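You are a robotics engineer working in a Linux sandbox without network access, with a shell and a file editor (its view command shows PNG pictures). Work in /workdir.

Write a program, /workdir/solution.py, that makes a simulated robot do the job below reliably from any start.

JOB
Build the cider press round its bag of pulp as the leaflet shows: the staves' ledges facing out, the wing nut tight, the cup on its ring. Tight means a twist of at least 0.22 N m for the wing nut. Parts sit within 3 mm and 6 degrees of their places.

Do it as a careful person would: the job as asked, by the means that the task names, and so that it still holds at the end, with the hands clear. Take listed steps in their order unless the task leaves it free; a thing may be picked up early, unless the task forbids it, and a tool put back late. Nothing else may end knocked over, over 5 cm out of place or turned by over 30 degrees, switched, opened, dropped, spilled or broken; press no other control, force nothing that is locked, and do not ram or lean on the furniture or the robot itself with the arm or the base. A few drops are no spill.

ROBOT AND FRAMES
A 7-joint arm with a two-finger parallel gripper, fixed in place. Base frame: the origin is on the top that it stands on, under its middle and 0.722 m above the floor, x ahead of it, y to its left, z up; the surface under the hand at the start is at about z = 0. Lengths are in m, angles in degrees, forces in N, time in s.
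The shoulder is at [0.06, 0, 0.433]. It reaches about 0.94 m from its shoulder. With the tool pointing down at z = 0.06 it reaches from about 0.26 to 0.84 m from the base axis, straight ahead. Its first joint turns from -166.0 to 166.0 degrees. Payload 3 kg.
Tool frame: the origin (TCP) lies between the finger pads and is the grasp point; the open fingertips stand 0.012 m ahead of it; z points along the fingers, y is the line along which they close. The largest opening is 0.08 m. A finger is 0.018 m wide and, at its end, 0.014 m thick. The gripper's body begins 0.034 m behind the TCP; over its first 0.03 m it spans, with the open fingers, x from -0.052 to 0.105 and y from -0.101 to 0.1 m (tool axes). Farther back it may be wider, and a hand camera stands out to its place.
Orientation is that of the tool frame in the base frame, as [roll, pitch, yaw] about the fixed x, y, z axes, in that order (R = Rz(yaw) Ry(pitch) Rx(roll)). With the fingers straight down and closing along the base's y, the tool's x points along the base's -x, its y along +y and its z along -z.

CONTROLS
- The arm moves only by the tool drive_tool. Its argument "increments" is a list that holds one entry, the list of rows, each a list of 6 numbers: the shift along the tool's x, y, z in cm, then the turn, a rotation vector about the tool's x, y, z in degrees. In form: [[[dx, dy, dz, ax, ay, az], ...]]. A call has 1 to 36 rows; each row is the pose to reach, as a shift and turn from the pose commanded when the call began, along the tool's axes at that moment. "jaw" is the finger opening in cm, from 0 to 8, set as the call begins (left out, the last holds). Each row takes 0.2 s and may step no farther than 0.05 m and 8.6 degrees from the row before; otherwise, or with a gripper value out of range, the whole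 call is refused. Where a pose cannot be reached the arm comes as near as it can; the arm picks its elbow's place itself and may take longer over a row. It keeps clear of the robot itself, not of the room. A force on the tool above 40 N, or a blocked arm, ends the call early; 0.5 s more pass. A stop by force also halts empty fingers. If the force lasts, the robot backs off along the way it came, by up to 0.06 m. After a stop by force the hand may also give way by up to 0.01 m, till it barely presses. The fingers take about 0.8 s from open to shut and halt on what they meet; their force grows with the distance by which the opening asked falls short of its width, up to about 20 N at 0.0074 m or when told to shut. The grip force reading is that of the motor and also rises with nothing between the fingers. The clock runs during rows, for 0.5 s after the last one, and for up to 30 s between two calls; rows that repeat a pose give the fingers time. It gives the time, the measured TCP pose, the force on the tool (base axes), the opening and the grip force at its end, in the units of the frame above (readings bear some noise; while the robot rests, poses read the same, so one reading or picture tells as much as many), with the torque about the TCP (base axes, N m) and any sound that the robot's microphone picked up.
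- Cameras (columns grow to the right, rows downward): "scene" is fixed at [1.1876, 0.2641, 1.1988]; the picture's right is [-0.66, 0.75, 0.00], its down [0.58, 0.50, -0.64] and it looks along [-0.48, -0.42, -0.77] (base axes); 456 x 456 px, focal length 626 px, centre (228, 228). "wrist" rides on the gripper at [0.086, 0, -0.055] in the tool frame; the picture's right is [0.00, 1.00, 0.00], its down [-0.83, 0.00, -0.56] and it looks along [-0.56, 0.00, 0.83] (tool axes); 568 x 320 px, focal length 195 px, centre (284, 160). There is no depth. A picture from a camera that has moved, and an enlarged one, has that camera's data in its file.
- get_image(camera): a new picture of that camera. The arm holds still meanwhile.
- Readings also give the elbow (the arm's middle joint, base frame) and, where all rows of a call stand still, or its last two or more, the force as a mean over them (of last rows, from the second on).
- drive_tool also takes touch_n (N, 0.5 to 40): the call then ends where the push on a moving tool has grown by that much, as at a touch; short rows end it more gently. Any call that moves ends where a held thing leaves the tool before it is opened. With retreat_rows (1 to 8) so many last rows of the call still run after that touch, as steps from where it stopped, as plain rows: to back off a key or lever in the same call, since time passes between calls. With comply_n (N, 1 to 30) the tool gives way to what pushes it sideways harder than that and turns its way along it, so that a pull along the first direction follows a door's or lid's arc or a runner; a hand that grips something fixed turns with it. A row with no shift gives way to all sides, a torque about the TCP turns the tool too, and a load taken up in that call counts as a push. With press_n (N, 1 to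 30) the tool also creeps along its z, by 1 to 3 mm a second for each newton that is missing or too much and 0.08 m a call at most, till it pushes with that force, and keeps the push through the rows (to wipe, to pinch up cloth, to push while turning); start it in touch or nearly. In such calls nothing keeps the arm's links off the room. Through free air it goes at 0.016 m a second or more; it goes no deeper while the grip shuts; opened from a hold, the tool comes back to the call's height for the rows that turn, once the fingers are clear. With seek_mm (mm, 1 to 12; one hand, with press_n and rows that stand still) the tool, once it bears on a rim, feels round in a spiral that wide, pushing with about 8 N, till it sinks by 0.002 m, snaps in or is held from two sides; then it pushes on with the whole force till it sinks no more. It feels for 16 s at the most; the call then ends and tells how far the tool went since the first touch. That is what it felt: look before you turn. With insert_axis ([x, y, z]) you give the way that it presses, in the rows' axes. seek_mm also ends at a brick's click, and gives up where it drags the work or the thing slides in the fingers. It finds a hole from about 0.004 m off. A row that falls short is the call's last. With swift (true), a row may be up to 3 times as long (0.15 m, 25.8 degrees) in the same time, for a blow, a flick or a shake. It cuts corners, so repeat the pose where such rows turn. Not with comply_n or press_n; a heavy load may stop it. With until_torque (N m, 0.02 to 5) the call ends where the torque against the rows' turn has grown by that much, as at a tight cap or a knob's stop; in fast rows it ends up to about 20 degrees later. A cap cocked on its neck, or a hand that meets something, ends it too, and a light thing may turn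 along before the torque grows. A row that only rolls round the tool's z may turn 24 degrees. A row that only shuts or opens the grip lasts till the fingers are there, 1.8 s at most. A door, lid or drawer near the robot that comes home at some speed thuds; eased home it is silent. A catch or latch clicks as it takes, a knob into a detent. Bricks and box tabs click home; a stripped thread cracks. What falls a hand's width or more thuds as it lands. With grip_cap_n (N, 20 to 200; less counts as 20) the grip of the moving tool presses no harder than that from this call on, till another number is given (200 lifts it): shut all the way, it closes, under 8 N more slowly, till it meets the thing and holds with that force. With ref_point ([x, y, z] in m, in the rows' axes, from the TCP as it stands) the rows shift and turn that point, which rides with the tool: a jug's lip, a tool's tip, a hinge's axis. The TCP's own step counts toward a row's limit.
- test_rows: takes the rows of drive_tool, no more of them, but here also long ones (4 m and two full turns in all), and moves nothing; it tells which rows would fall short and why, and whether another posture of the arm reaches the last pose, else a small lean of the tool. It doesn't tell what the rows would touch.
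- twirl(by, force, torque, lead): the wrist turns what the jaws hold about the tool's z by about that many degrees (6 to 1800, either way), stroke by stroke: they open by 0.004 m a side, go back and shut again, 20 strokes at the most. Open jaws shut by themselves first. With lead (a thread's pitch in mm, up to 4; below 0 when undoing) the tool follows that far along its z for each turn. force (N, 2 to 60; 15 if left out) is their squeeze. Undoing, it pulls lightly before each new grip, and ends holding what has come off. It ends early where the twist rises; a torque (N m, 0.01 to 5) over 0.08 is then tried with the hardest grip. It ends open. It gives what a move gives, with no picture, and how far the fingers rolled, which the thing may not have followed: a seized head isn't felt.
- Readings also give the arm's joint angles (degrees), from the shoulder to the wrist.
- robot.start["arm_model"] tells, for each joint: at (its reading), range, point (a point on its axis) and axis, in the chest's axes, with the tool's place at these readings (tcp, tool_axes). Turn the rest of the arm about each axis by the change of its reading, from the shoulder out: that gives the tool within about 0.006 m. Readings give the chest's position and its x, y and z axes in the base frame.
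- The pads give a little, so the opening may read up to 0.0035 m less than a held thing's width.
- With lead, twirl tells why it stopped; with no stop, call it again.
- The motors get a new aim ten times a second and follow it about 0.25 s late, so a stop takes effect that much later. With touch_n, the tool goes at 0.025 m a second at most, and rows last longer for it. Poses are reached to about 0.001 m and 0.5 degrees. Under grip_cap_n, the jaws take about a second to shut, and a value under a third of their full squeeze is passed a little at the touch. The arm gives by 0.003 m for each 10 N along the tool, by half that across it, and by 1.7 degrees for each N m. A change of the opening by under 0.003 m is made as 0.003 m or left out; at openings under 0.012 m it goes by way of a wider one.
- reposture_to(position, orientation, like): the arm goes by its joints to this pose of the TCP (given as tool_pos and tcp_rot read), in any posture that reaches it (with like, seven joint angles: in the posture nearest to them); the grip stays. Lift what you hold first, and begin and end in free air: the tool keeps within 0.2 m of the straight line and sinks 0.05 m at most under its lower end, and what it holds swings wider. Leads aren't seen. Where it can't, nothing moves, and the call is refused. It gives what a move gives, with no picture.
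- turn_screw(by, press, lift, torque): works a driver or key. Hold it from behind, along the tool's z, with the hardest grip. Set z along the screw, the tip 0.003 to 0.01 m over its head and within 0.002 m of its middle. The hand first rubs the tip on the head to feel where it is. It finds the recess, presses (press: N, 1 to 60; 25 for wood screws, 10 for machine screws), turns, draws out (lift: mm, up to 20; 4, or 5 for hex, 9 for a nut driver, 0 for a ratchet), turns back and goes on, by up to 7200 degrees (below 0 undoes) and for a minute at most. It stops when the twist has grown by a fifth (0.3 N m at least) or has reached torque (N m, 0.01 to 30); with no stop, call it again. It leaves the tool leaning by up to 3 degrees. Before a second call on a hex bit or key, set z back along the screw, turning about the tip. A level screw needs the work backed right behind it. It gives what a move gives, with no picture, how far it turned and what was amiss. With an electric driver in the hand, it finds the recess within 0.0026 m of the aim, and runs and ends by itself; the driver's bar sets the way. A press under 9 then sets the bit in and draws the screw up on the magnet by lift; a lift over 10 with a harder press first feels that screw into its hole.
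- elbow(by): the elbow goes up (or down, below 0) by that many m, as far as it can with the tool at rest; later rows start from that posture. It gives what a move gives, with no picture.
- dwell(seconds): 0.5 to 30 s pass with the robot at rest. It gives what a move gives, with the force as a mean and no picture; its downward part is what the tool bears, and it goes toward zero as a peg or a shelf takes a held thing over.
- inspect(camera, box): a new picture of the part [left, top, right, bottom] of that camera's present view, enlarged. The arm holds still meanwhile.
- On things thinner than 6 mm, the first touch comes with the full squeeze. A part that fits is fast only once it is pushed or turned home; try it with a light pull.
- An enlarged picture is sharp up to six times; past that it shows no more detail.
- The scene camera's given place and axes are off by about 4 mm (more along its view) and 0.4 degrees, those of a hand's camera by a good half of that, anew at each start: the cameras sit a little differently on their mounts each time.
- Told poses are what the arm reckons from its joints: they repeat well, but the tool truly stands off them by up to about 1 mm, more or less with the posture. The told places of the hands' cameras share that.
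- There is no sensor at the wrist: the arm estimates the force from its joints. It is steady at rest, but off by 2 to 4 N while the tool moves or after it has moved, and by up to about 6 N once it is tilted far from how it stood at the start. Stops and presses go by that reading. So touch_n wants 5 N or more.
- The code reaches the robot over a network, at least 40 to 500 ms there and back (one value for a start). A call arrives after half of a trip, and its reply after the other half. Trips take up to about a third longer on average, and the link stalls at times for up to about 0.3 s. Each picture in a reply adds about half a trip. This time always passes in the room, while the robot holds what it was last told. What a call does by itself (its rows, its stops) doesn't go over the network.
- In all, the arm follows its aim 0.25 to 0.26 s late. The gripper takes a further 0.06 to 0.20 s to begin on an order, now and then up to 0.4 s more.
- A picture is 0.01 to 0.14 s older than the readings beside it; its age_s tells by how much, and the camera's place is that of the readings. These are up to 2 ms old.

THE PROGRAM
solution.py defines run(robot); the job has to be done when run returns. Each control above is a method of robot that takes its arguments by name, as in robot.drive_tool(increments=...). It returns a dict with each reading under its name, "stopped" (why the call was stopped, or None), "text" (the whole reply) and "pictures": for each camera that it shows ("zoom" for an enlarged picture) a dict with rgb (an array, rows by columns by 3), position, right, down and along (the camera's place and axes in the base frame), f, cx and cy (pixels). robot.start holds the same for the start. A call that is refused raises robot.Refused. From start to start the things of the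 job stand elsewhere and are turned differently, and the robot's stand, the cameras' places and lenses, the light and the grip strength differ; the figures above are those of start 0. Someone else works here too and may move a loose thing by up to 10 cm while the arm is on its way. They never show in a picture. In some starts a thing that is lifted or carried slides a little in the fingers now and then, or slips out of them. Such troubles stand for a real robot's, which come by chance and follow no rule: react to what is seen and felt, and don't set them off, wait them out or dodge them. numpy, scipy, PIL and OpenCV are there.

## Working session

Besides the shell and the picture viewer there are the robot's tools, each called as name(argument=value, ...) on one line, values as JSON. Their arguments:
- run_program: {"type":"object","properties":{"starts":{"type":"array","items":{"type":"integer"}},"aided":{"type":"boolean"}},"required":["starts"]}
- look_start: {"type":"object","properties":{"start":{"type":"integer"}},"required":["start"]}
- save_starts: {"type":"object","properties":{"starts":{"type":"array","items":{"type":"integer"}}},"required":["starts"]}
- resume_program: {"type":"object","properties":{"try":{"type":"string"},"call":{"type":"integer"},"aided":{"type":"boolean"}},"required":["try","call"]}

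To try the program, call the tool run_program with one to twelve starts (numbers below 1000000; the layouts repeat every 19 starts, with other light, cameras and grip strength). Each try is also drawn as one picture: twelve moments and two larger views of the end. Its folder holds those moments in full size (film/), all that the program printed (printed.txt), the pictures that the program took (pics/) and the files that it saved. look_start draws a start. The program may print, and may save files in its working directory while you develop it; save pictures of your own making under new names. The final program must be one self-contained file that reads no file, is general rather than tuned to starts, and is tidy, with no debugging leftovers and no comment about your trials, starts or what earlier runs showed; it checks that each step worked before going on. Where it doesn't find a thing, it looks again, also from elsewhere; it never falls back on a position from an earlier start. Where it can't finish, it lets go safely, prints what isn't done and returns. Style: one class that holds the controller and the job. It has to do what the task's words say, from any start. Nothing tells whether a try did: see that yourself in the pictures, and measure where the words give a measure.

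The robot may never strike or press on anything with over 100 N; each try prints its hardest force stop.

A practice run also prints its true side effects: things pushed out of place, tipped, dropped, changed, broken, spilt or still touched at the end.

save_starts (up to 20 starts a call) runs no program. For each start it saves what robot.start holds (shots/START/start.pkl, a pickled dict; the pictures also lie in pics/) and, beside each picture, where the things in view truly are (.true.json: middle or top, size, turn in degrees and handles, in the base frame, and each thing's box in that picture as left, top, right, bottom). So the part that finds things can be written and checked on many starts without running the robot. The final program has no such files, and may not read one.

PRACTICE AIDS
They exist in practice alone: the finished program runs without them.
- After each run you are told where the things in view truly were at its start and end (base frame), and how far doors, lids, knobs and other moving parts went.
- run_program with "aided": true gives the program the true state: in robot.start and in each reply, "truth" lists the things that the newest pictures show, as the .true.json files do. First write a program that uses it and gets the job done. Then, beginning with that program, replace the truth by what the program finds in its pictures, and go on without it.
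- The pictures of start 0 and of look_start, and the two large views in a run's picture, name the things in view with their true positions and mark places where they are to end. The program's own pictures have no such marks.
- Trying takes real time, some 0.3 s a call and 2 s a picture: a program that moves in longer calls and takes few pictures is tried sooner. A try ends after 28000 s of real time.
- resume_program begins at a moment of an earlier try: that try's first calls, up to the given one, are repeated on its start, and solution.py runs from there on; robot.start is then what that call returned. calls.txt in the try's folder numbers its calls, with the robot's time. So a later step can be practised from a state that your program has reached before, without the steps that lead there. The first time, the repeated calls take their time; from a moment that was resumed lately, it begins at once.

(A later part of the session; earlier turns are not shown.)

View /workdir/pics/views.png

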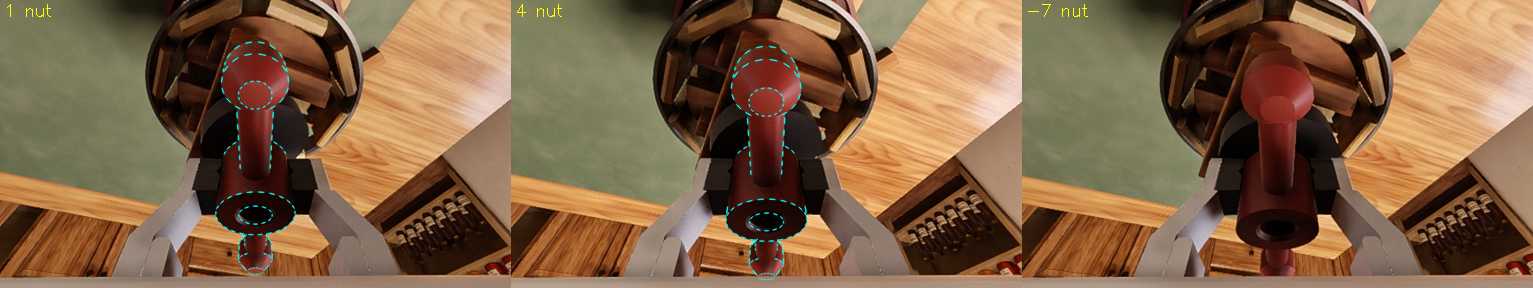

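```bash
cd /workdir; export OMP_NUM_THREADS=1 OPENBLAS_NUM_THREADS=1; cat dev/devlib.py | head -40; grep -n -B8 -A3 "STOP 816" runs/015_start8/printed.txt | cut -c1-160; python3 dev/t_views.py 015_start8 2 1.3 255 248 -256 249
```

```text
import sys,glob,pickle,json,time,os
def load(*names):
    g={}
    src='\n'.join(open('/workdir/dev/%s.py'%n).read() for n in names)
    open('/tmp/_cat.py','w').write(src)
    exec(compile(src,'/tmp/_cat.py','exec'),g)
    return {k:v for k,v in g.items() if not k.startswith('__')}
import numpy as np, cv2
def cam2pic(c): return dict(position=c.c,right=c.R[0],down=c.R[1],along=c.R[2],f=c.f,cx=c.cx,cy=c.cy,rgb=c.rgb)
def overlay(G,view,things,others=(),scale=2,gain=1.0,crop=None):
    im=np.clip(view.image*gain,0,255).astype(np.uint8)[...,::-1]
    im=cv2.resize(im,None,fx=scale,fy=scale,interpolation=cv2.INTER_CUBIC)
    for t in things:
        e=G['edge_profiles'](view,t,[o for o in others if o is not t],0.001,5)
        if not e: continue
        h=t.shape.half[e.index]@t.pose[:3,:3].T*0.5
        a=(G['project'](view,e.mid-h)+.5)*scale-.5; b=(G['project'](view,e.mid+h)+.5)*scale-.5
        for p,q in zip(a,b): cv2.line(im,tuple((p*16).astype(int).tolist()),tuple((q*16).astype(int).tolist()),(255,255,0),1,cv2.LINE_AA,4)
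    return im
def grid(ims,cols,path):
    h=max(i.shape[0] for i in ims); w=max(i.shape[1] for i in ims)
    W=np.zeros((h*((len(ims)+cols-1)//cols),w*cols,3),np.uint8)
    for k,i in enumerate(ims): W[k//cols*h:k//cols*h+i.shape[0],k%cols*w:k%cols*w+i.shape[1]]=i
    cv2.imwrite(path,W)
def fmt(G,T):
    from scipy.spatial.transform import Rotation
    return '%s %s'%((T[:3,3]*1000).round(1),Rotation.from_matrix(T[:3,:3]).as_euler('xyz',degrees=True).round(2))
def paramfit(G,make,P,free,thing,views,iters=3,reach=0.002,prior=2.0,show=True):
    """dev: fit shape parameters together with pose and per-view errors"""
    globals().update({k:G[k] for k in ('edge_profiles','edge_peaks','lever','twisted','pose','depth_in')})
    from scipy.spatial import cKDTree
    for it in range(iters):
        thing.shape=S=make(P); D=[]
        for k in free:
            Q=dict(P); Q[k]+=0.02; S2=make(Q); d,i=cKDTree(S2.mid).query(S.mid); dd=(S2.mid[i]-S.mid)/0.02; dd[d>1e-4]=0; D.append(dd@thing.pose[:3,:3].T)
        found=[e for e in (edge_profiles(v,thing,[],reach) for v in views) if e]; B=[]
        for k,e in enumerate(found):
            c=e.view.pose; own=-lever(e,c[:3,3])@np.kron(np.eye(2),c[:3,:3])
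            B.append(np.c_[np.array([np.sum(d[e.index]*e.across,1) for d in D]).T*prior,lever(e,thing.pose[:3,3])*[.005,.005,.005,.02,.02,.05],np.kron(np.eye(len(found))[k],own*[.0005,.0005,.0005,.001,.001,.001])])
        A=np.concatenate(B); off,st=(np.concatenate(p) for p in zip(*map(edge_peaks,found))); x=np.zeros(A.shape[1]); r=np.arange(len(A))
554-  in seat [  1.9   0.2 146.9][-0.5 -0.5 -0.1] 0.0011 0.67 [0.85] 64.26
555-## state 10 time 799.5 cpu 67
556-== 800 half plate stage [120.3 264.8   7.6][-7.4  1.  87.7] grip [26.  0. 25.][180.   0.   0.] [102.  43.  -8. 136. 147.  -4.  42.] [ 92.  43.  -0. 132.   2
557-   swing off 3.5 [ 88.  24.   8. 144. 141. -17.  46.] [ 89.  25.   6. 143. 144. -17.  42.] None
558-  confirm half plate [120.8 265.8   7.7][-8.2 -1.7 89.1] moved [0.0011, 3.13] support 0.82 85.08
559-   [view 171]
560-  confirm half plate [121.1 263.9   6.6][-8.2  1.4 88.9] moved [0.0023, 3.09] support 0.81 70.15
561-   [view 172]
562:  STOP 816.0 stopped in row 7: the force on the tool passed its limit at 40 N (the readings are from after the stop); the commanded pose is now the measured
563-  feel stopped in row 7: the force on the tool passed its limit at 40 N (the readings are from after the stop); the commanded pose is now the measured one s
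564-  gripped 0.0711 0.071 43.5 [1.4 1.8 2.4]
565-  held half plate change [-0.01 -0.8  -0.03 -9.68 25.64 -4.08] support [0.76] 49.71 0.0711
```

View /workdir/pics/views.png

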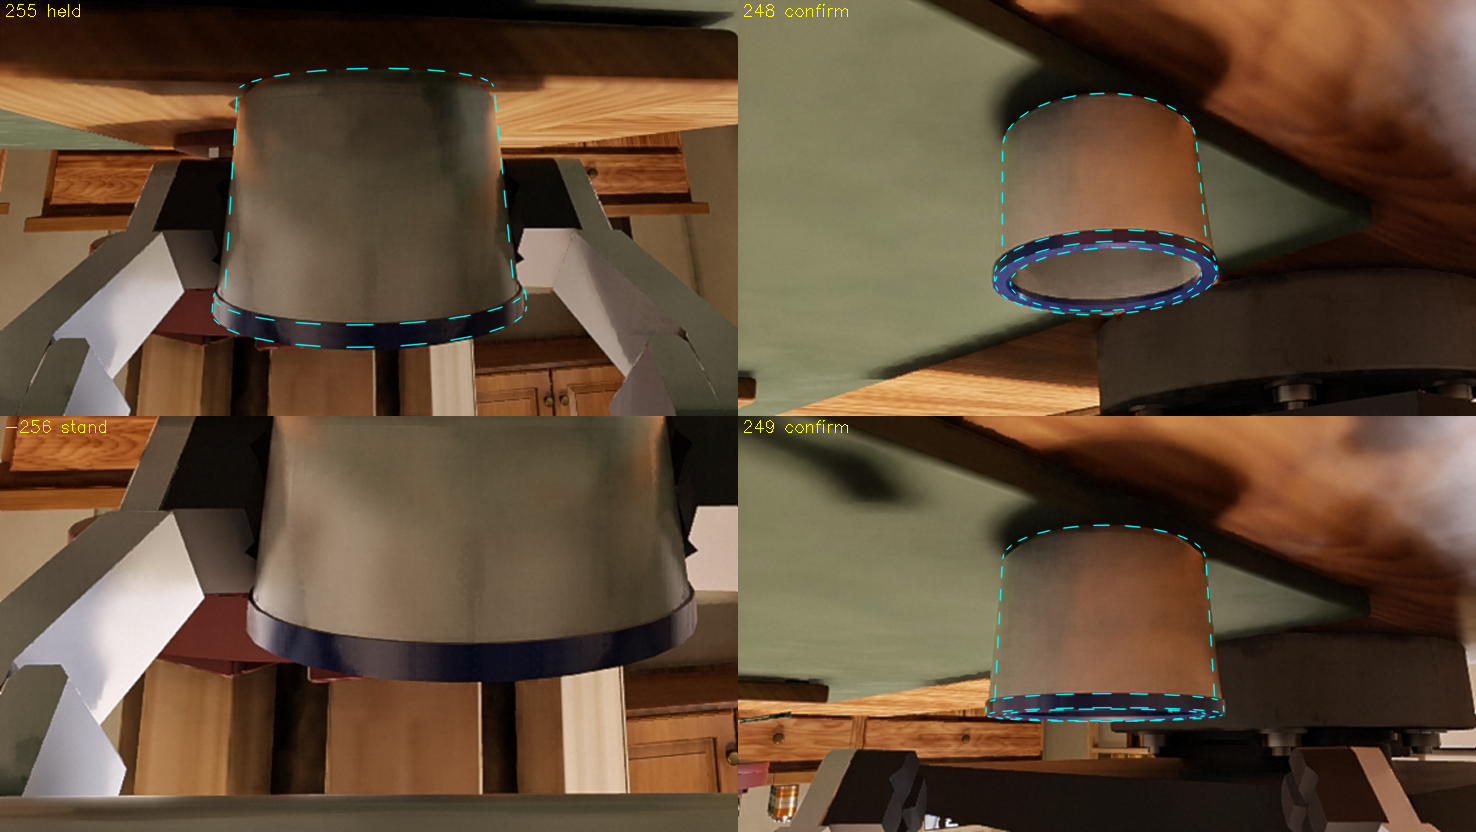

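```bash
cd /workdir; export OMP_NUM_THREADS=1 OPENBLAS_NUM_THREADS=1; cat > /tmp/a.py <<'E'
import sys; sys.path.insert(0,'/workdir/dev')
from t_views import *
run='runs/015_start8'
for n in (252,254,256,258):
    v,T,O,tag=getview(run,n); print(n,tag,show(T[0].pose),show(v.tool))
v,T,O,tag=getview(run,255); cup=T[0]; stand=[t for t in O if t.name=='stand'][0]
hold=inverse(v.tool)@cup.pose; print('cup in stand',show(inverse(stand.pose)@cup.pose))
tool=stand.pose@shift(.117,0,.019)@pose(axes=(inverse(stand.pose)@cup.pose)[:3,:3])@inverse(hold)
H=hand_shape(50); c=carry(tool,H.corners); i=np.argsort(c[:,2])[:4]; print(c[i]*1000,H.corners[i]*1000)
for t in O: print(t.name,round(1000*clearance(H,tool,make_clutter([t])),1),end=', ')
print()
v,T,O,tag=getview(run,172); tool=v.tool@shift(z=0.04); print(show(tool)); H=hand_shape(80)
for t in O+T: print(t.name,round(1000*clearance(H,tool,make_clutter([t])),1),end=', ')
c=carry(tool,H.corners); i=np.argsort(c[:,2])[:4]; print(c[i]*1000,H.corners[i]*1000)
mat=[t for t in O if t.name=='mat'][0]; print(carry(inverse(mat.pose),c[i])*1000)
q=np.array([102,43,-8,136,147,-4,42.]); B=arm_balls(link_poses(q)); print(show(link_poses(q)[7]))
for t in O:
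    d=cKDTree(carry(t.pose,t.shape.skin)).query(B)[0]-BALL_SIZE; print(t.name,round(1000*d.min()),d.argmin(),end='; ')
E
python3 /tmp/a.py; python3 dev/t_views.py 015_start8 2 1.3 171 172
```

```text
252 stand [298.7 374.8   9.2][  0.3   0.1 -89.3] [299.  214.4 119.8][-180.    39.3  -79.6]
254 stand [299.3 374.5   9. ][  0.2   0.  -89.3] [300.1 227.7  54.8][179.6  39.1 -79.6]
256 stand [299.4 374.1   9.2][  0.2  -0.  -89.3] [300.2 226.8  54.3][179.6  39.2 -79.6]
258 stand [299.4 373.9   9.4][  0.2  -0.  -89.4] [300.5 226.4  55.3][178.7  38.5 -80.7]
cup in stand [149.5  -0.2  19.8][  0.   -0.4 140.3]
[[334.14796794 163.17197372  26.78255229]
 [302.69688283 157.27327161  26.96845226]
 [339.29574891 135.948384    33.88019374]
 [307.8446638  130.0496819   34.06609371]] [[ 95. -16. -43.]
 [ 95.  16. -43.]
 [112. -16. -66.]
 [112.  16. -66.]]
pedestal 20.0, mat 20.0, stand 9.5, hoop 20.0, half plate 20.0, half plate 20.0, wing nut 20.0, disc 20.0, block 20.0, block 20.0, stave 20.0, stave 20.0, stave 20.0, stave 20.0, stave 20.0, stave 20.0, stave 20.0, stave 20.0, 
[118.7 291.2  33.3][171.6  -1.7  89.2]
pedestal 13.9, mat 20.0, stand 16.9, hoop 20.0, half plate 20.0, wing nut 20.0, cup 20.0, disc 20.0, block 20.0, block 20.0, stave 20.0, stave 20.0, stave 20.0, stave 20.0, stave 20.0, stave 20.0, stave 20.0, stave 20.0, half plate 3.4, [[ 66.94423917 283.45100269  13.34247863]
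 [ 67.19072735 301.44164792  13.86776697]
 [ 80.792465   283.20168516  15.38318488]
 [ 81.03895319 301.19233039  15.90847323]] [[ -9. -54.  12.]
 [  9. -54.  12.]
 [ -9. -40.  12.]
 [  9. -40.  12.]]
[[-65.49960837 326.87797185  13.34247863]
 [-47.50920233 326.61460367  13.86776697]
 [-65.76191918 313.02998604  15.38318488]
 [-47.77151314 312.76661786  15.90847323]]
[123.2 293.2  32. ][172.1   0.8  87. ]
pedestal 42 18; mat 186 11; stand 91 18; hoop 91 18; half plate 108 18; wing nut 376 18; cup 352 1; disc 291 18; block 298 18; block 86 18; stave 92 18; stave 206 11; stave 100 11; stave 138 11; stave 92 18; stave 179 11; stave 173 18; stave 129 18; 
```

View /workdir/pics/views.png

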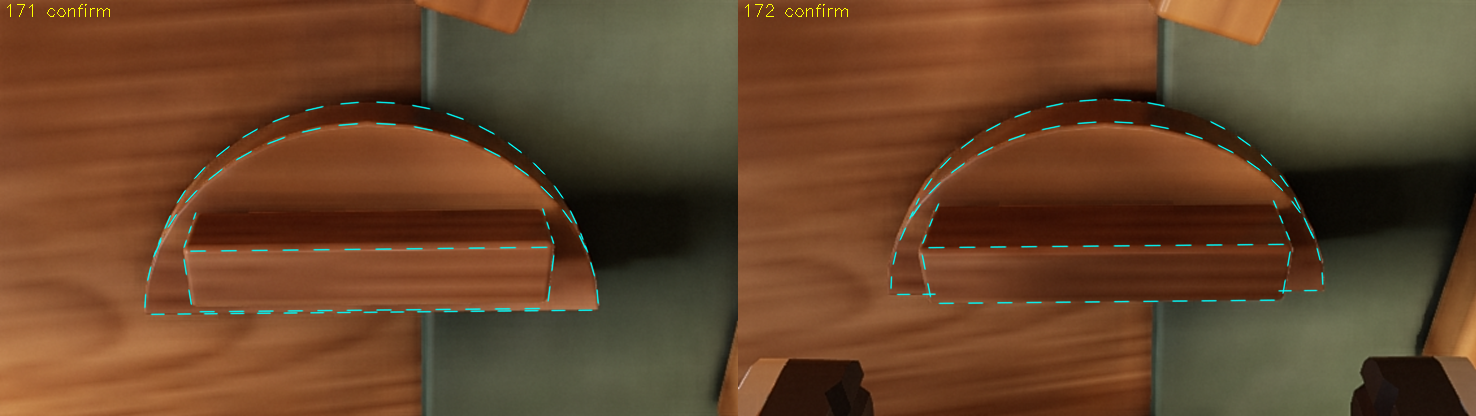

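```bash
cd /workdir; export OMP_NUM_THREADS=1 OPENBLAS_NUM_THREADS=1; cat dev/t_plan.py dev/t_cases.py; sed -n '/state 7 /,$p' runs/015_start17/printed.txt | grep -v "view \|  round \|stand moved\|line up" | cut -c1-220 | head -40
```

```text
import sys; sys.path.insert(0,'/workdir/dev')
from devlib import *
G=load(*ALL); globals().update(G)
V='-v' in sys.argv
def tilt(T): return angle(T[:3,2],-Z)
def go(c,J):
    t=time.time(); r=c.route(c.joints,J,c.clutter()); t=time.time()-t
    L=r and np.abs(np.diff([c.joints,*r],axis=0)).max(1).sum()
    if V: print('   route',r and (c.tries,len(r),round(L),round(np.abs(J-c.joints).max())),'%.1fs'%t)
    c.joints=J; return '[NONE]' if r is None else '' if c.tries<40 else '[r%d,%d]'%(c.tries,len(r))
def dry(s,shake=None):
    st=pickle.load(open(f'shots/{s}/start.pkl','rb')); c=CiderPress(Record(start=st))
    F=[make_thing(*x) for x in pickle.load(open('data/found%d.pk'%s,'rb'))]
    c.things+=F; c.mat=F[-1]; c.stand=F[0]; t0=time.time(); out=[]
    if shake: shake(c)
    c.joints=c.raised(c.joints,.1)
    for n,seat in enumerate(LEAFLET):
        txt=''; th=None
        for k in range(7):
            t1=time.time(); cand=sorted((t for t in c.loose() if t.name==seat.name),key=lambda t:(t is not th,-np.linalg.norm(t.pose[:2,3])))
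            try: m=c.plan(cand,seat)
            except Impasse: th=cand[0]; txt+='FAIL%s'%th.pose[:3,3].round(2); break
            th=m.thing
            if c.caution<1: txt+='!%.1f'%c.caution
            if not m.goal:
                txt+='P'+go(c,m.joints[0]); c.joints=m.joints[0]; th.pose=m.end
                if V: print(seat.name,'PUSH',len(m.tools),'tilt %.0f'%(tilt(m.tools[0])),m.joints[1].round(),'%.1fs'%(time.time()-t1))
                continue
            d='%.0f/%.0f c%.1f+%.1f+%.1f r%.0f/%.1f'%(tilt(th.pose@m.grip.pose),tilt(m.goal.pose@m.grip.pose),m.grip.cost,m.pick.cost,m.drop.cost,m.pick.room*1e3,m.drop.room*1e3)
            if V: print(seat.name,'seat' if m.goal.seat else 'STAGE',d,'tcp',(m.grip.pose[:3,3]*1e3).round(),'open',m.pick.opening,m.drop.opening,m.pick.joints[1].round(),m.drop.joints[1].round(),'%.1fs'%(time.time()-t1))
            txt+=go(c,m.pick.joints[0]); c.joints=m.pick.joints[-1]; c.held=th; c.hold=inverse(m.grip.pose); txt+=go(c,m.drop.joints[-1]); c.held=None; c.joints=m.drop.joints[0]
            th.pose=m.goal.pose; txt+=('>' if not m.goal.seat else '.')+('(%.0f)'%m.pick.cost if m.pick.cost>5 else '')+('{%.0f}'%m.drop.cost if m.drop.cost>7 else '')
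            if m.goal.seat: break
        th.pose=c.stand.pose@seat.pose@shift(*c.random.normal(0,.0004,2)); th.seat=seat; out.append(seat.name[:2]+txt)
    print(s,'%.0fs'%(time.time()-t0),*out,flush=True)
if __name__=='__main__':
    for s in [int(a) for a in sys.argv[1:] if a!='-v']: dry(s)
import sys; sys.path.insert(0,'/workdir/dev')
from t_why2 import *
def case(s,idx,near):
    st=pickle.load(open(f'shots/{s}/start.pkl','rb')); c=CiderPress(Record(start=st))
    F=[make_thing(*x) for x in pickle.load(open('data/found%d.pk'%s,'rb'))]
    c.things+=F; c.mat=F[-1]; c.stand=F[0]; loose=F[1:-1]; name=LEAFLET[idx].name
    th=min((t for t in loose if t.name==name),key=lambda t:np.linalg.norm(t.pose[:2,3]-near)); loose=[t for t in loose if t is not th]
    for k,seat in enumerate(LEAFLET[:idx]):
        t=next(t for t in loose if t.name==seat.name); t.pose=c.stand.pose@seat.pose; loose=[x for x in loose if x is not t]
    return c,th
CASES=[(9,12,(.38,-.23)),(9,11,(.21,-.01)),(10,12,(.43,.27)),(11,12,(.64,.04)),(12,12,(.17,.18)),(15,12,(.44,.2)),(13,12,(.16,.28)),(13,10,(.22,.17)),(1,12,(.33,.1)),(3,12,(.38,-.15)),(4,12,(.37,-.2)),(4,11,(.47,-.1)),(5,12,(.13,-.42)),(6,12,(0,0))]
if __name__=='__main__':
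  for a in CASES:
    c,th=case(*a); cl=c.clutter(th); own=make_clutter([th]); print(a,th.name,th.pose[:3,3])
    for d,roll in [(0,0),(15,0),(30,0),(45,0),(60,0),(0,10),(0,20),(15,10),(30,10),(30,20),(45,10)]:
        best=[]
        for g in grips_for(th.name):
            if g.width>.03: continue
            r=np.radians(d); gp=(g.width+.018*np.sin(r))/np.cos(r); al=np.sqrt(.018**2+gp**2-g.width**2)/2
            off=g.contact[0] if th.name=='block' else g.contact[1]
            if d and abs(off)+al>(.045 if th.name=='block' else .037): continue
            P=pose(g.contact); ax=np.cross(g.pose[:3,1],Z)
            for sd,sr in {(d,roll),(-d,roll),(d,-roll),(-d,-roll)}:
                at=th.pose@P@turn(Z,sd)@turn(ax,sr)@inverse(P); tool=at@g.pose; op=min(.08,gp+.007+roll*.0002)
                if roll: tool=shift(z=.003*roll/10)@tool
                room=c.hand_room(tool,op,cl,70)
                if room>.002 and clearance(hand_shape(round(op/MM),60),tool,own)>.0005 and c.reach(cl,tool@shift(z=-.06),tool) is not None:
                    sw=min(clearance(th.shape,th.pose@P@turn(Z,sd*u)@inverse(P),cl) for u in(.5,1))
                    best.append((min(room,sw+.004),room,sw,tilt(tool),off))
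        if best: b=max(best); print('   yaw',d,'roll',roll,'n',len(best),'room %.1f sweep %.1f tilt %.0f off %.0f'%(b[1]*1e3,b[2]*1e3,b[3],b[4]*1e3))
## state 7 time 466.5 cpu 46
== 466 stave stage [119.  762.4   4.7][-16.4  89.5 154.9] grip [-9.5  0.  70. ][ 0. 90.  0.] [ 87.  87.   9.  37. -10.  56. -78.] [  93.   43.    0.  137.    0.   -0. -138.] 1.0 cpu 48
  confirm stave [119.7 761.7   4.7][  7.2  89.1 178.8] moved [0.0009, 0.54] support 0.87 52.05
  confirm stave [119.3 762.    4.4][-69.5  89.8 102. ] moved [0.0006, 0.9] support 0.68 43.93
  feel None short [-0.17  0.01  0.34] force [-0.1 -0.5  1.4]
  gripped 0.0313 0.0318 22.3 [-0.1 -0.6  1.1]
  held stave change [ 1.7  -0.35 -0.37  2.15  7.92 -2.32] support [0.81] 35.28 0.0313
  drop stage caution 1.0 room 0.0119 [  94.   44.   -1.  137.    1.   -1. -138.]
   swing off 6.7 [  91.    8.    2.  148.   -2.   24. -136.] [  98.    8.   -4.  148.    0.   24. -138.] None
   swing off 5.22 [  91.   20.    2.  146.   -5.   13. -134.] [  95.   20.   -2.  146.    0.   13. -138.] None
  held stave change [-0.52  0.01 -0.2  -2.25 10.19 -0.9 ] support [0.81] 35.47 0.0313
  feel None short [-0.72 -0.05  0.24] force [0.  0.1 0.3]
  feel stopped in row 9: TOUCH short [-0.72  0.45  3.34] force [ 0.7 -0.4  0.5]
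  confirm stave [ 77.2 501.7   5.8][ 40.4  89.3 -88. ] moved [0.0011, 0.51] support 0.88 51.98
== 500 stave stage [ 77.2 501.7   5.8][ 40.4  89.3 -88. ] grip [-9.5  0.  70. ][180. -90.   0.] [ 93.  43.   0. 136.  -0.   1.  42.] [ 94.  44.  -0. 132.   0.   4.  72.] 1.0 cpu 51
    likeness [0.87, 0.84, 0.37, 0.61]
  confirm stave [ 76.3 501.9   5.1][ 35.6  89.6 -92.7] moved [0.0012, 0.25] support 0.87 49.52
  confirm stave [ 76.5 502.3   5.2][  13.5   89.8 -114.8] moved [0.0004, 0.23] support 0.85 45.2
  feel None short [-0.52 -0.58  0.27] force [-0.1  0.1  1.5]
  gripped 0.0313 0.0318 22.4 [ 0.  -0.2  0.5]
  held stave change [ 0.25  0.21 -0.47 -4.6  -1.61  3.48] support [0.75] 33.8 0.0313
  drop stage caution 1.0 room 0.02 [ 94.  44.   0. 132.  -0.   3.  72.]
  held stave change [ 0.05 -0.03  0.01 -0.41 -0.3  -1.69] support [0.63] 33.8 0.0313
  feel None short [0.09 0.14 0.52] force [0.8 0.1 1. ]
  feel stopped in row 9: TOUCH short [-0.21  0.44  3.52] force [ 0.2 -0.4  1.7]
    likeness [0.88, 0.8, 0.37, 0.59]
  confirm stave [ 93.2 499.9   4.7][ -11.3   89.8 -169.4] moved [0.0018, 0.5] support 0.88 49.36
== 530 stave stage [ 93.2 499.9   4.7][ -11.3   89.8 -169.4] grip [-9.5  0.  70. ][180. -90.   0.] [ 93.  45.   0. 132.  -0.   4.  72.] [ 94.  44.   0. 132.  -0.   4.  72.] 1.0 cpu 54
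    likeness [0.88, 0.8, 0.36, 0.59]
  confirm stave [ 93.2 499.9   4.9][156.5  89.9  -1.6] moved [0.0002, 0.24] support 0.88 49.5
  confirm stave [ 93.9 499.9   4.9][-132.8   89.9   69.2] moved [0.0007, 0.11] support 0.86 45.19
  feel None short [-1.17 -0.31  0.59] force [-0.4 -0.2  1.1]
  gripped 0.0313 0.0318 22.2 [-0.3 -0.1  1.2]
  held stave change [ 0.71  0.51 -0.59 -3.11 -0.52 -1.48] support [0.64] 34.15 0.0313
  drop stage caution 1.0 room 0.02 [ 94.  44.  -0. 132.  -0.   3.  72.]
  held stave change [ 0.25 -0.08 -0.26 -2.46  2.22 -0.8 ] support [0.63] 33.61 0.0313
  feel None short [-0.62  0.31  0.36] force [0.3 0.1 1.3]
  feel stopped in row 8: TOUCH short [-0.72  0.71  3.26] force [ 0.4 -1.   1.9]
    likeness [0.8, 0.76, 0.36, 0.57]
  confirm stave [ 91.3 500.    6. ][-175.7   89.1   26.5] moved [0.0011, 0.97] support 0.8 49.58
```

```bash
cd /workdir; export OMP_NUM_THREADS=1 OPENBLAS_NUM_THREADS=1; head -30 runs/015_start17/printed.txt | cut -c1-200; sed -n 10,16p runs/015_start8/printed.txt | cut -c1-200; python3 dev/t_views.py 015_start17 3 0.9 1 2 3 -1 -2 -3
```

```text
   swing off 3.47 [ 84. -11. -10. 143.  24.  43.  95.] [ 88. -12. -13. 143.  22.  43.  96.] None
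   swing off 3.53 [ 35. -46. -58. 148. -28.  81.  39.] [ 38. -49. -60. 148. -31.  83.  42.] None
   swing off 3.32 [33. 49. 29. 59. -5. 73. 59.] [31. 50. 33. 59. -7. 73. 60.] None
   swing off 8.01 [ 49.  -4.  -4. 130.   7.  72.  18.] [ 41.  -4.   4. 130.   7.  72.  18.] None
mat [0.39 0.35 0.  ] 90.03 [0.77, 2853.12] [-0.0016 -0.0016 -0.0023  0.0009 -0.0024  0.0006]
stand [0.84] []
hoop [0.82] []
half plate [0.84, 0.8] [[0.38, False], [0.3, False], [0.37, False], [0.39, False], [0.41, False], [0.37, False], [0.34, False], [0.32, False]]
wing nut [0.86] []
cup [0.78] []
disc [0.81] []
block [0.88, 0.82] []
stave [0.84, 0.83, 0.82, 0.81, 0.77, 0.76, 0.74, 0.73] [[0.63, True], [0.36, False]]
stand [299.6 375.4   9.3][ -0.    0.  -90.1] [0.86, 1773.48] [-0.0015 -0.0013 -0.0024  0.0017 -0.0024  0.0008]
    likeness [0.78, 0.64, 0.42, 0.46]
  confirm stave [119.5 762.3   4.7][  2.5  89.8 173.8] moved [0.002, 1.07] support 0.78 134.51
   [view 1]
== 69 stave seat [181.7 776.2   8.4][ -0.1  -0.3 115.9] grip [ 7.  0. 90.][180.   0.   0.] [  67.   83.   38.   39.  -42.   66. -204.] [-22.  28.  61. 152. -62.  28.   6.] 1.0 cpu 21
    round stave [0.29 0.77 0.01] [0.001, 1.38] 0.86 53.56
    round stave [0.12 0.76 0.  ] [0.0004, 0.2] 0.82 72.85
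    round stave [0.28 0.81 0.01] [0.0009, 0.3] 0.8 58.61
    likeness [0.67, 0.36]
  confirm stave [182.2 775.8   8.7][ -0.1  -0.3 115.5] moved [0.0007, 0.4] support 0.67 44.04
   [view 2]
    likeness [0.75, 0.59]
  confirm stave [182.  775.9   8.2][ -0.1  -0.7 115. ] moved [0.0006, 0.63] support 0.75 43.45
   [view 3]
  feel None short [-0.52 -0.73 -0.65] force [ 0.3 -0.2  0.7]
  gripped 0.0319 0.0318 22.0 [ 0.3 -0.2  0.7]
  held stave change [ -0.85  -0.69  -0.66  -3.05 -19.28   0.43] support [0.88] 44.65 0.0319
block [0.84, 0.82] []
stave [0.78, 0.78, 0.77, 0.77, 0.76, 0.76, 0.73, 0.73] [[0.47, False]]
stand [298.9 374.9   9.1][ -0.    0.1 -90.1] [0.83, 1718.3] [-0.0004  0.0014 -0.0031 -0.0028  0.0019  0.0045]
    likeness [0.79, 0.48, 0.44, 0.46]
  confirm stave [120.9 484.1  14.5][ 89.9  -0.4 -67.2] moved [0.001, 0.81] support 0.79 126.76
   [view 1]
== 64 stave seat [135.3 780.7   8.7][ -0.3  -0.4 142.9] grip [ 7.  0. 90.][180.   0.   0.] [ 95.  78. -23.  45.  26.  61. 114.] [-31.  40.  69. 150. -73.  39.  12.] 1.0 cpu 19
```

View /workdir/pics/views.png

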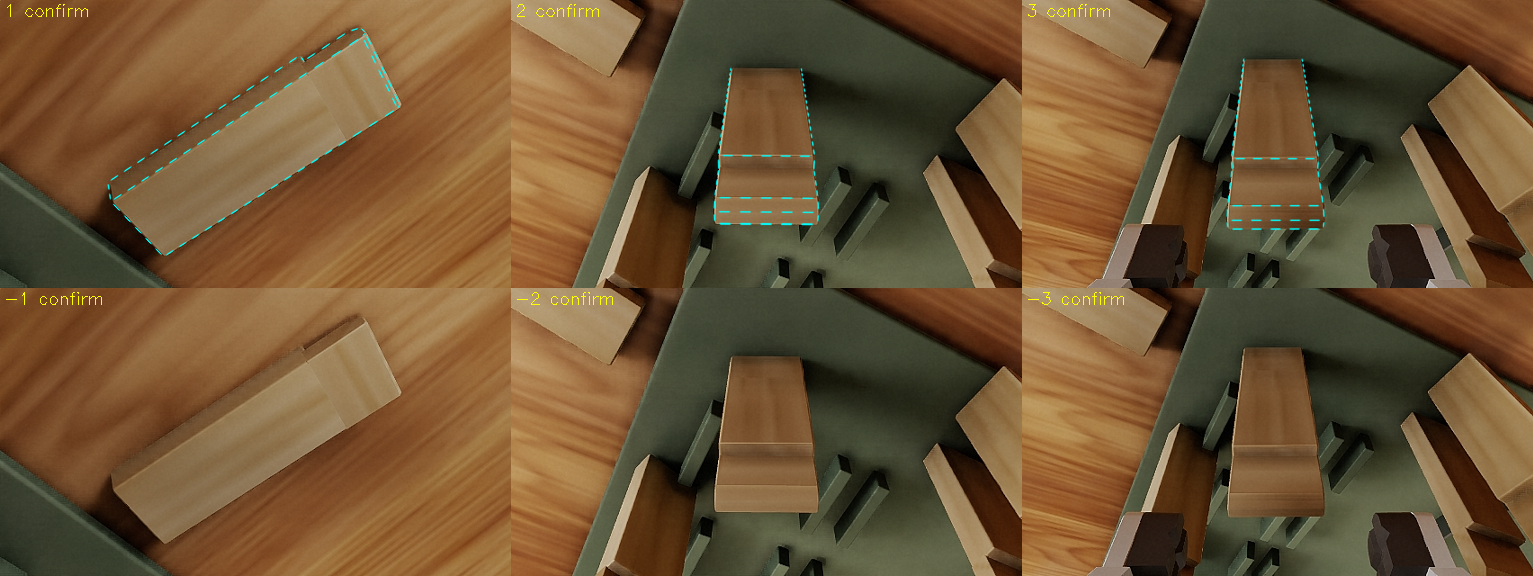

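```bash
cd /workdir; export OMP_NUM_THREADS=1 OPENBLAS_NUM_THREADS=1; cat > /tmp/a.py <<'E'
import sys; sys.path.insert(0,'/workdir/dev')
from t_cases import *
for s in range(19):
    c,th=case(s,15,(0,0)); S=c.stand.pose
    print(s,'stand in mat',show(inverse(c.mat.pose)@S),'ring',carry(S,[.117,0,0]).round(2),'yaw %.0f'%bearing(S[:3,0]),'cup',th.pose[:3,3].round(2))
E
python3 /tmp/a.py; python3 tools/mont.py pics/m.png 2 1.5 shots/13/pics/*scene.png shots/7/pics/*scene.png
```

```text
0 stand in mat [25.4 94.8  8.2][ -0.   -0.  179.9] ring [ 0.3  -0.3   0.01] yaw 179 cup [ 0.33 -0.14  0.01]
1 stand in mat [25.5 95.   7.5][  0.    0.2 179.9] ring [0.29 0.16 0.01] yaw -91 cup [ 0.26 -0.15  0.01]
2 stand in mat [  9.9 201.    7.3][-0.5  1.3 69.7] ring [0.07 0.41 0.  ] yaw 159 cup [0.31 0.18 0.01]
3 stand in mat [-31.1 244.3   7.6][  0.2   2.1 100.1] ring [0.31 0.26 0.  ] yaw 145 cup [ 0.26 -0.07  0.01]
4 stand in mat [-12.7 146.2   8.5][ 0.1  0.  58.8] ring [0.45 0.24 0.01] yaw 105 cup [ 0.26 -0.12  0.01]
5 stand in mat [25.4 94.9  8.1][ -0.    0.1 179.9] ring [ 0.3  -0.3   0.01] yaw 180 cup [ 0.01 -0.24  0.01]
6 stand in mat [25.5 94.6  8.4][  0.   -0.  179.9] ring [0.3  0.3  0.01] yaw -91 cup [0.14 0.33 0.01]
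7 stand in mat [ 37.7 226.6   7. ][  1.2   0.1 162.6] ring [0.27 0.08 0.01] yaw -153 cup [ 0.16 -0.25  0.01]
8 stand in mat [25.4 94.5  9.1][  0.2   0.2 179.9] ring [0.3  0.26 0.01] yaw -90 cup [ 0.25 -0.11  0.01]
9 stand in mat [25.7 95.2  7.7][ -0.1   0.1 180. ] ring [ 0.31 -0.11  0.01] yaw -134 cup [ 0.09 -0.31  0.01]
10 stand in mat [25.5 94.6  7.9][  0.1   0.  180. ] ring [0.3  0.24 0.01] yaw -89 cup [0.37 0.07 0.01]
11 stand in mat [25.6 95.   8.7][ -0.1   0.1 179.9] ring [0.44 0.02 0.01] yaw -136 cup [0.3  0.13 0.01]
12 stand in mat [25.6 94.9  8.5][  0.1   0.  179.9] ring [0.31 0.18 0.01] yaw -90 cup [ 0.25 -0.08  0.01]
13 stand in mat [-42.7 104.2   8.6][ -0.    0.1 -91.3] ring [0.41 0.29 0.01] yaw -1 cup [0.29 0.01 0.01]
14 stand in mat [25.3 94.4  9.5][  0.1  -0.1 179.9] ring [0.45 0.02 0.01] yaw -134 cup [ 0.48 -0.11  0.01]
15 stand in mat [25.4 94.9  8.5][ -0.1  -0.1 179.9] ring [0.31 0.26 0.01] yaw -90 cup [0.28 0.   0.01]
16 stand in mat [25.2 94.5  8.8][ -0.    0.  179.9] ring [0.29 0.25 0.01] yaw -91 cup [ 0.26 -0.12  0.01]
17 stand in mat [25.5 94.8  8.5][  0.   -0.  179.9] ring [0.3  0.26 0.01] yaw -90 cup [ 0.41 -0.03  0.01]
18 stand in mat [25.6 94.9  9.1][ -0.1  -0.  179.9] ring [ 0.39 -0.03  0.01] yaw -135 cup [ 0.19 -0.19  0.01]
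```

View /workdir/pics/m.png

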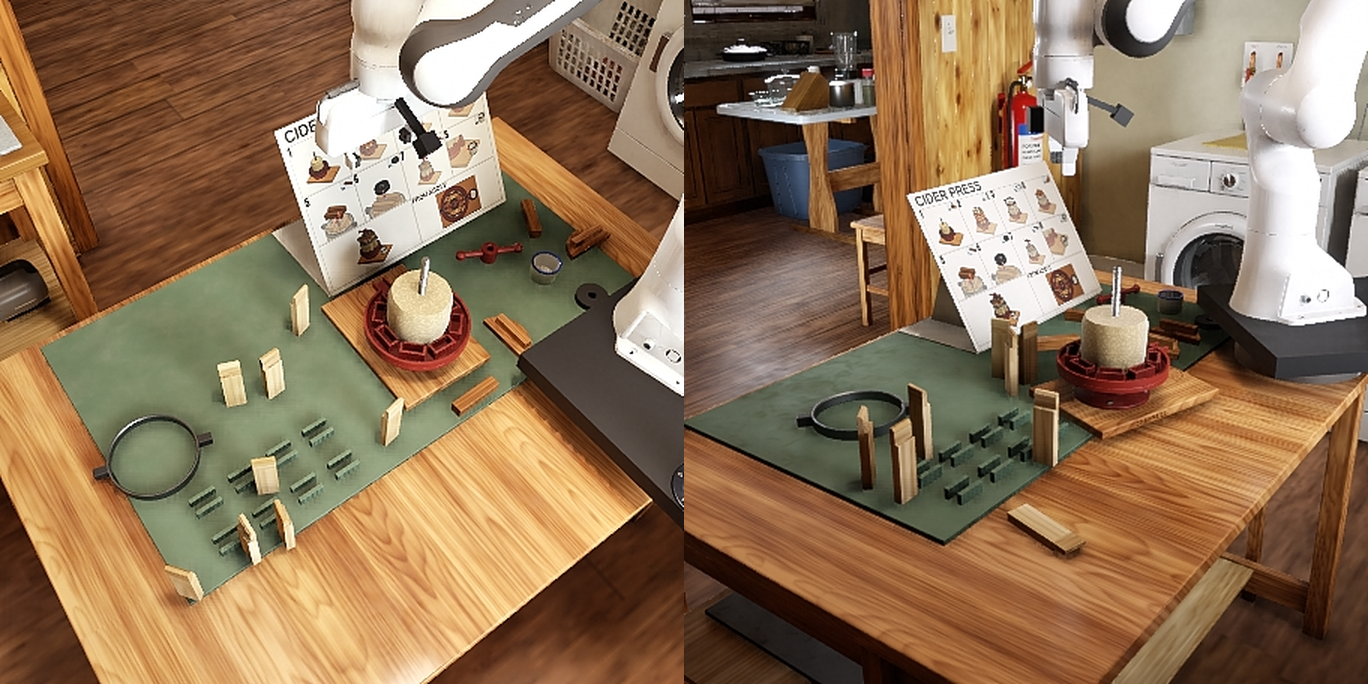

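```bash
cd /workdir; export OMP_NUM_THREADS=1 OPENBLAS_NUM_THREADS=1; cat > /tmp/a.py <<'E'
import sys; sys.path.insert(0,'/workdir/dev')
from t_cases import *
for s in (13,7):
    c,th=case(s,15,(0,0)); S=c.stand.pose; 
    nut=[t for t in c.things if t.name=='wing nut'][0]; nut.pose=S@shift(z=.207)
    cl=c.clutter(th); at=S@shift(.117,0,.0185)
    for kind in ('across','rim'):
        res=[]
        for yaw in range(0,360,10):
            if kind=='across': gs=pinches(turn(Z,yaw),52,[(-.5,.5,0,36)],(-6,0,6),(26,32,38,42),range(-80,81,10)) if yaw<180 else []
            else: gs=pinches(turn(Z,yaw)@shift(24.4)@turn(Z,90),3.7,[(-9,9,0,36)],(0,),(32,38),range(-60,61,10))
            for g in gs:
                tool=at@g.pose; r=c.hand_room(tool,g.width+.006,cl,0)
                if r>-.001:
                    ok=c.reach(cl,tool@shift(z=-.06),tool) is not None
                    res.append((round(r*1e3,1),round(1e3*c.hand_room(tool,g.width+.006,cl,70),1),ok,len(c.postures(tool))>0,show(g.pose)))
        res.sort(reverse=True); print(s,kind,len(res),sum(r[2] for r in res))
        for r in res[:4]+[r for r in res if r[2]][:8]: print('  ',r)
E
python3 /tmp/a.py
```

```text
13 across 6 0
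   (0.4, -6.0, False, True, '[ 4.6 -3.9 38. ][180.  10. -40.]')
   (0.3, -6.0, False, True, '[ 0.  0. 38.][180.  10. -40.]')
   (0.3, -6.0, False, True, '[ 0.  0. 38.][180.  10.  40.]')
   (-0.1, -6.0, False, True, '[ 4.6  3.9 38. ][180.  10.  40.]')
13 rim 8 7
   (1.6, 1.6, False, True, '[15.7 18.7 38. ][180. -10. 140.]')
   (1.0, 1.0, True, True, '[12.2 21.1 32. ][180. -20. 150.]')
   (0.9, 0.9, True, True, '[ 12.2 -21.1  32. ][-180.  -20. -150.]')
   (0.8, 1.1, True, True, '[12.2 21.1 38. ][180. -20. 150.]')
   (1.0, 1.0, True, True, '[12.2 21.1 32. ][180. -20. 150.]')
   (0.9, 0.9, True, True, '[ 12.2 -21.1  32. ][-180.  -20. -150.]')
   (0.8, 1.1, True, True, '[12.2 21.1 38. ][180. -20. 150.]')
   (0.8, 0.9, True, True, '[ 12.2 -21.1  38. ][-180.  -20. -150.]')
   (0.8, 0.8, True, True, '[ 15.7 -18.7  38. ][-180.  -10. -140.]')
   (-0.2, -0.3, True, True, '[ 8.3 22.9 32. ][180. -30. 160.]')
   (-0.3, -0.3, True, True, '[ 8.3 22.9 38. ][180. -30. 160.]')
7 across 247 51
   (10.9, -1.3, False, False, '[-5.9 -1.  32. ][180.  30.  10.]')
   (9.7, -1.6, False, False, '[-5.9 -1.  26. ][180.  30.  10.]')
   (9.1, -3.5, False, False, '[ 0.  0. 38.][180.  30.  10.]')
   (9.1, -3.8, False, False, '[ 0.  0. 32.][180.  30.  10.]')
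   (6.6, 1.6, True, True, '[ 0.  0. 26.][180.  20.  30.]')
   (5.9, 4.5, True, True, '[ 4.6  3.9 26. ][180.  20.  40.]')
   (5.7, 5.7, True, True, '[ 5.2  3.  26. ][180.  20.  30.]')
   (4.8, 4.8, True, True, '[ 5.2  3.  32. ][180.  20.  30.]')
   (4.5, 4.5, True, True, '[ 4.6  3.9 38. ][180.  30.  40.]')
   (3.4, 3.4, True, True, '[ 4.6  3.9 32. ][180.  20.  40.]')
   (3.4, -1.9, True, True, '[-5.2 -3.  26. ][180.  20.  30.]')
   (3.0, 3.0, True, True, '[ 3.9  4.6 26. ][180.  30.  50.]')
7 rim 101 14
   (7.7, 7.7, False, True, '[15.7 18.7 32. ][180. -40. 140.]')
   (7.5, 7.5, False, True, '[15.7 18.7 32. ][180. -30. 140.]')
   (7.2, 7.2, False, True, '[18.7 15.7 38. ][180. -30. 130.]')
   (7.2, 7.2, False, True, '[12.2 21.1 32. ][180. -40. 150.]')
   (6.3, 6.3, True, True, '[15.7 18.7 32. ][180. -20. 140.]')
   (5.1, 5.1, True, True, '[12.2 21.1 38. ][180.  10. -30.]')
   (3.4, 3.4, True, True, '[18.7 15.7 38. ][180. -20. 130.]')
   (3.4, 3.4, True, True, '[18.7 15.7 32. ][180. -20. 130.]')
   (2.9, 2.9, True, True, '[-4.2 24.  32. ][180.  20.  10.]')
   (2.8, 2.8, True, True, '[-8.3 22.9 32. ][180.  40.  20.]')
   (2.1, 2.1, True, True, '[15.7 18.7 38. ][-180.   10.  -40.]')
   (1.6, 1.6, True, True, '[15.7 18.7 38. ][180. -10. 140.]')
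```

```bash
cd /workdir; export OMP_NUM_THREADS=1 OPENBLAS_NUM_THREADS=1; cat > /tmp/a.py <<'E'
import sys; sys.path.insert(0,'/workdir/dev')
from t_cases import *
from scipy.optimize import minimize
names=['f1','f1b','f2','f2b','body','box','cam','bracket','flange']
c,th=case(13,15,(0,0)); S=c.stand.pose
nut=[t for t in c.things if t.name=='wing nut'][0]; nut.pose=S@shift(z=.207)
cl=c.clutter(th); at=S@shift(.117,0,.0185)
def why(tool,w):
    H=hand_shape(w,0); out=[]
    for t in c.others(th):
        P=carry(t.pose,t.shape.skin); d=depth_in(H,carry(inverse(tool),P)); 
        for k in range(d.shape[1]):
            if d[:,k].min()<.008: out.append((round(1e3*d[:,k].min(),1),names[k],t.name,(1e3*carry(inverse(S),P[d[:,k].argmin()])).round()))
    return sorted(out,key=lambda o:o[0])[:6]
rng=np.random.default_rng(0)
for kind,w in (('across',58),('rim',10)):
    def tool(p):
        yaw,tilt,x,z=p; x=np.clip(x,-7,7); z=np.clip(z,24,41)
        f=turn(Z,yaw)@(shift(.0244)@turn(Z,90) if kind=='rim' else np.eye(4))
        return at@f@shift(x*MM,0,z*MM)@turn(Y,tilt)@turn(X,180)
    H=hand_shape(w,0)
    def f(p): return -gaps_to(H,tool(p),pts).min()*1e3
    pts=cl.points[:,np.linalg.norm(cl.points[:3].T-at[:3,3],axis=1)<.24]
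    R=[]
    P=np.c_[rng.uniform(0,360,1500),rng.uniform(-70,70,1500),rng.uniform(-7,7,1500),rng.uniform(24,41,1500)]
    v=[-gaps_to(H,tool(p),cl.marks).min() for p in P]
    for p in P[np.argsort(v)[:10]]:
        r=minimize(f,p,method='Nelder-Mead',options=dict(maxfev=120,initial_simplex=p+np.r_[np.zeros((1,4)),np.diag([8,6,3,4])])); R.append((r.fun,r.x))
    R.sort(key=lambda r:r[0])
    for v,p in R[:5]: print(kind,round(-v,1),p.round(),len(c.postures(tool(p))),why(tool(p),w)[:4])
E
python3 /tmp/a.py
```

```text
across 3.8 [320.   7.   7.  38.] 25 [(3.8, 'box', 'hoop', array([ 76.,   7., 148.])), (3.8, 'flange', 'hoop', array([ 90.,  -7., 164.])), (3.9, 'cam', 'mat', array([228., -70., 110.])), (4.1, 'body', 'hoop', array([ 90.,  -7., 159.]))]
across 3.8 [319.   7.   7.  38.] 23 [(3.8, 'box', 'hoop', array([ 76.,   7., 148.])), (3.8, 'flange', 'hoop', array([ 90.,  -7., 164.])), (3.9, 'cam', 'mat', array([220., -65.,  95.])), (4.0, 'body', 'hoop', array([ 90.,  -7., 159.]))]
across 3.6 [44. 13.  8. 34.] 14 [(3.6, 'f2b', 'stand', array([76., 40., 76.])), (3.6, 'box', 'hoop', array([ 84.,  -7., 148.])), (3.6, 'flange', 'hoop', array([ 90.,   7., 164.])), (3.6, 'cam', 'mat', array([205.,  58.,  74.]))]
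across 1.9 [44. 21.  6. 43.] 15 [(1.9, 'box', 'hoop', array([ 90.,  -0., 148.])), (1.9, 'body', 'mat', array([219., -42.,  95.])), (2.0, 'f2', 'stand', array([81., 28., 58.])), (2.7, 'cam', 'mat', array([205.,  58.,  74.]))]
across 1.8 [227. -13.  -7.  41.] 20 [(1.8, 'f1b', 'stand', array([80., 33., 76.])), (1.8, 'cam', 'hoop', array([ 48., -48., 152.])), (1.8, 'body', 'mat', array([219., -42.,  95.])), (1.9, 'f1', 'stand', array([81., 28., 58.]))]
rim 9.6 [ 53. -11.  -7.  48.] 18 []
rim 9.6 [ 53. -11.  -7.  45.] 18 []
rim 6.2 [ 56. -16.  -3.  31.] 20 [(6.2, 'cam', 'hoop', array([ 43.,  53., 148.])), (6.2, 'flange', 'hoop', array([ 90.,  -7., 163.])), (6.2, 'body', 'mat', array([239.,  59., 135.])), (6.6, 'cam', 'stave', array([ 41.,  54., 146.]))]
rim 6.1 [ 56. -14.  -6.  28.] 23 [(6.1, 'flange', 'hoop', array([ 90.,  -7., 159.])), (6.1, 'cam', 'stave', array([ 42.,  53., 137.])), (6.1, 'body', 'mat', array([238.,  59., 132.])), (6.2, 'f2b', 'stand', array([106.,  -9.,  73.]))]
rim 2.1 [ 89. -35.  -7.  41.] 20 [(2.1, 'cam', 'hoop', array([ 68.,   9., 164.])), (2.3, 'box', 'mat', array([217.,  42.,  95.])), (2.4, 'flange', 'mat', array([253.,  60., 159.])), (3.3, 'cam', 'stave', array([ 67.,   7., 149.]))]
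```

```bash
cd /workdir; export OMP_NUM_THREADS=1 OPENBLAS_NUM_THREADS=1; python3 - <<'E'
import sys; sys.path.insert(0,'/workdir/dev'); from ed import *
sub('p4_shapes','''    solids = [*fingers(opening), body, box(-53, -30, -18, 18, -82, -41), camera, bracket, box(-46, 46, -96, 46, -155, -108)]''',
'''    flange = np.r_[lathe((48, -155), (48, -108), sides=10), box(-27, 27, -96, -96, -155, -108)]
    solids = [*fingers(opening), body, box(-53, -30, -17, 17, -80, -42), camera, bracket, flange]''')
E
sed -i 's/x=np.clip(x,-7,7); z=np.clip(z,24,41)/x=np.clip(x,-6,6)*(kind!="rim"); z=np.clip(z,24,40)/' /tmp/a.py; python3 /tmp/a.py
```

```text
across 4.1 [320.   8.   6.  38.] 24 [(4.1, 'cam', 'mat', array([220., -59.,  95.])), (4.2, 'body', 'hoop', array([ 90.,  -7., 161.])), (4.4, 'f1b', 'stand', array([ 76., -40.,  76.])), (4.4, 'flange', 'hoop', array([ 90.,  -7., 164.]))]
across 3.4 [322.   8.   4.  42.] 19 [(3.4, 'body', 'hoop', array([ 90.,  -7., 161.])), (3.4, 'box', 'hoop', array([ 76.,   7., 148.])), (3.4, 'cam', 'mat', array([228., -65., 110.])), (4.0, 'box', 'stave', array([ 67.,  13., 104.]))]
across 3.4 [44. 14.  7. 36.] 14 [(3.4, 'f2', 'stand', array([81., 29., 58.])), (3.4, 'f2b', 'stand', array([77., 38., 76.])), (3.4, 'box', 'hoop', array([ 84.,  -7., 148.])), (3.4, 'cam', 'mat', array([206.,  59.,  77.]))]
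across 3.4 [44. 14.  7. 36.] 14 [(3.4, 'f2', 'stand', array([81., 29., 58.])), (3.4, 'f2b', 'stand', array([77., 38., 76.])), (3.4, 'box', 'hoop', array([ 84.,  -7., 148.])), (3.4, 'cam', 'mat', array([206.,  59.,  77.]))]
across 1.9 [44. 20.  6. 42.] 15 [(1.9, 'box', 'hoop', array([ 90.,  -0., 148.])), (1.9, 'body', 'mat', array([219., -42.,  95.])), (2.0, 'f2', 'stand', array([81., 28., 58.])), (3.4, 'cam', 'mat', array([205.,  58.,  74.]))]
rim 6.4 [ 55. -18.  -7.  36.] 22 [(6.4, 'f2', 'stand', array([106.,   8.,  61.])), (6.4, 'f2b', 'stand', array([106.,   5.,  65.])), (6.5, 'body', 'mat', array([241.,  59., 138.])), (7.4, 'cam', 'hoop', array([ 42.,  54., 148.]))]
rim 6.1 [ 49. -13.   5.  42.] 20 [(6.1, 'f2', 'stand', array([106.,   9.,  62.])), (6.1, 'body', 'hoop', array([ 90.,  -7., 148.])), (6.1, 'body', 'mat', array([246.,  59., 147.])), (7.2, 'f2b', 'stand', array([106.,   8.,  65.]))]
rim 5.8 [ 56. -18.  -4.  30.] 21 [(5.8, 'f2b', 'stand', array([106.,   3.,  65.])), (5.8, 'cam', 'hoop', array([ 42.,  54., 148.])), (5.8, 'body', 'mat', array([238.,  59., 132.])), (6.3, 'cam', 'stave', array([ 40.,  55., 149.]))]
rim 5.8 [ 56. -18.   8.  30.] 21 [(5.8, 'f2b', 'stand', array([106.,   3.,  65.])), (5.8, 'cam', 'hoop', array([ 42.,  54., 148.])), (5.8, 'body', 'mat', array([238.,  59., 132.])), (6.3, 'cam', 'stave', array([ 40.,  55., 149.]))]
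rim 3.4 [ 68. -33.  -3.  40.] 23 [(3.4, 'f2', 'stand', array([106.,   7.,  61.])), (3.4, 'cam', 'hoop', array([ 62.,  28., 164.])), (3.4, 'body', 'mat', array([239.,  59., 135.])), (3.8, 'box', 'mat', array([203.,  14.,  70.]))]
```

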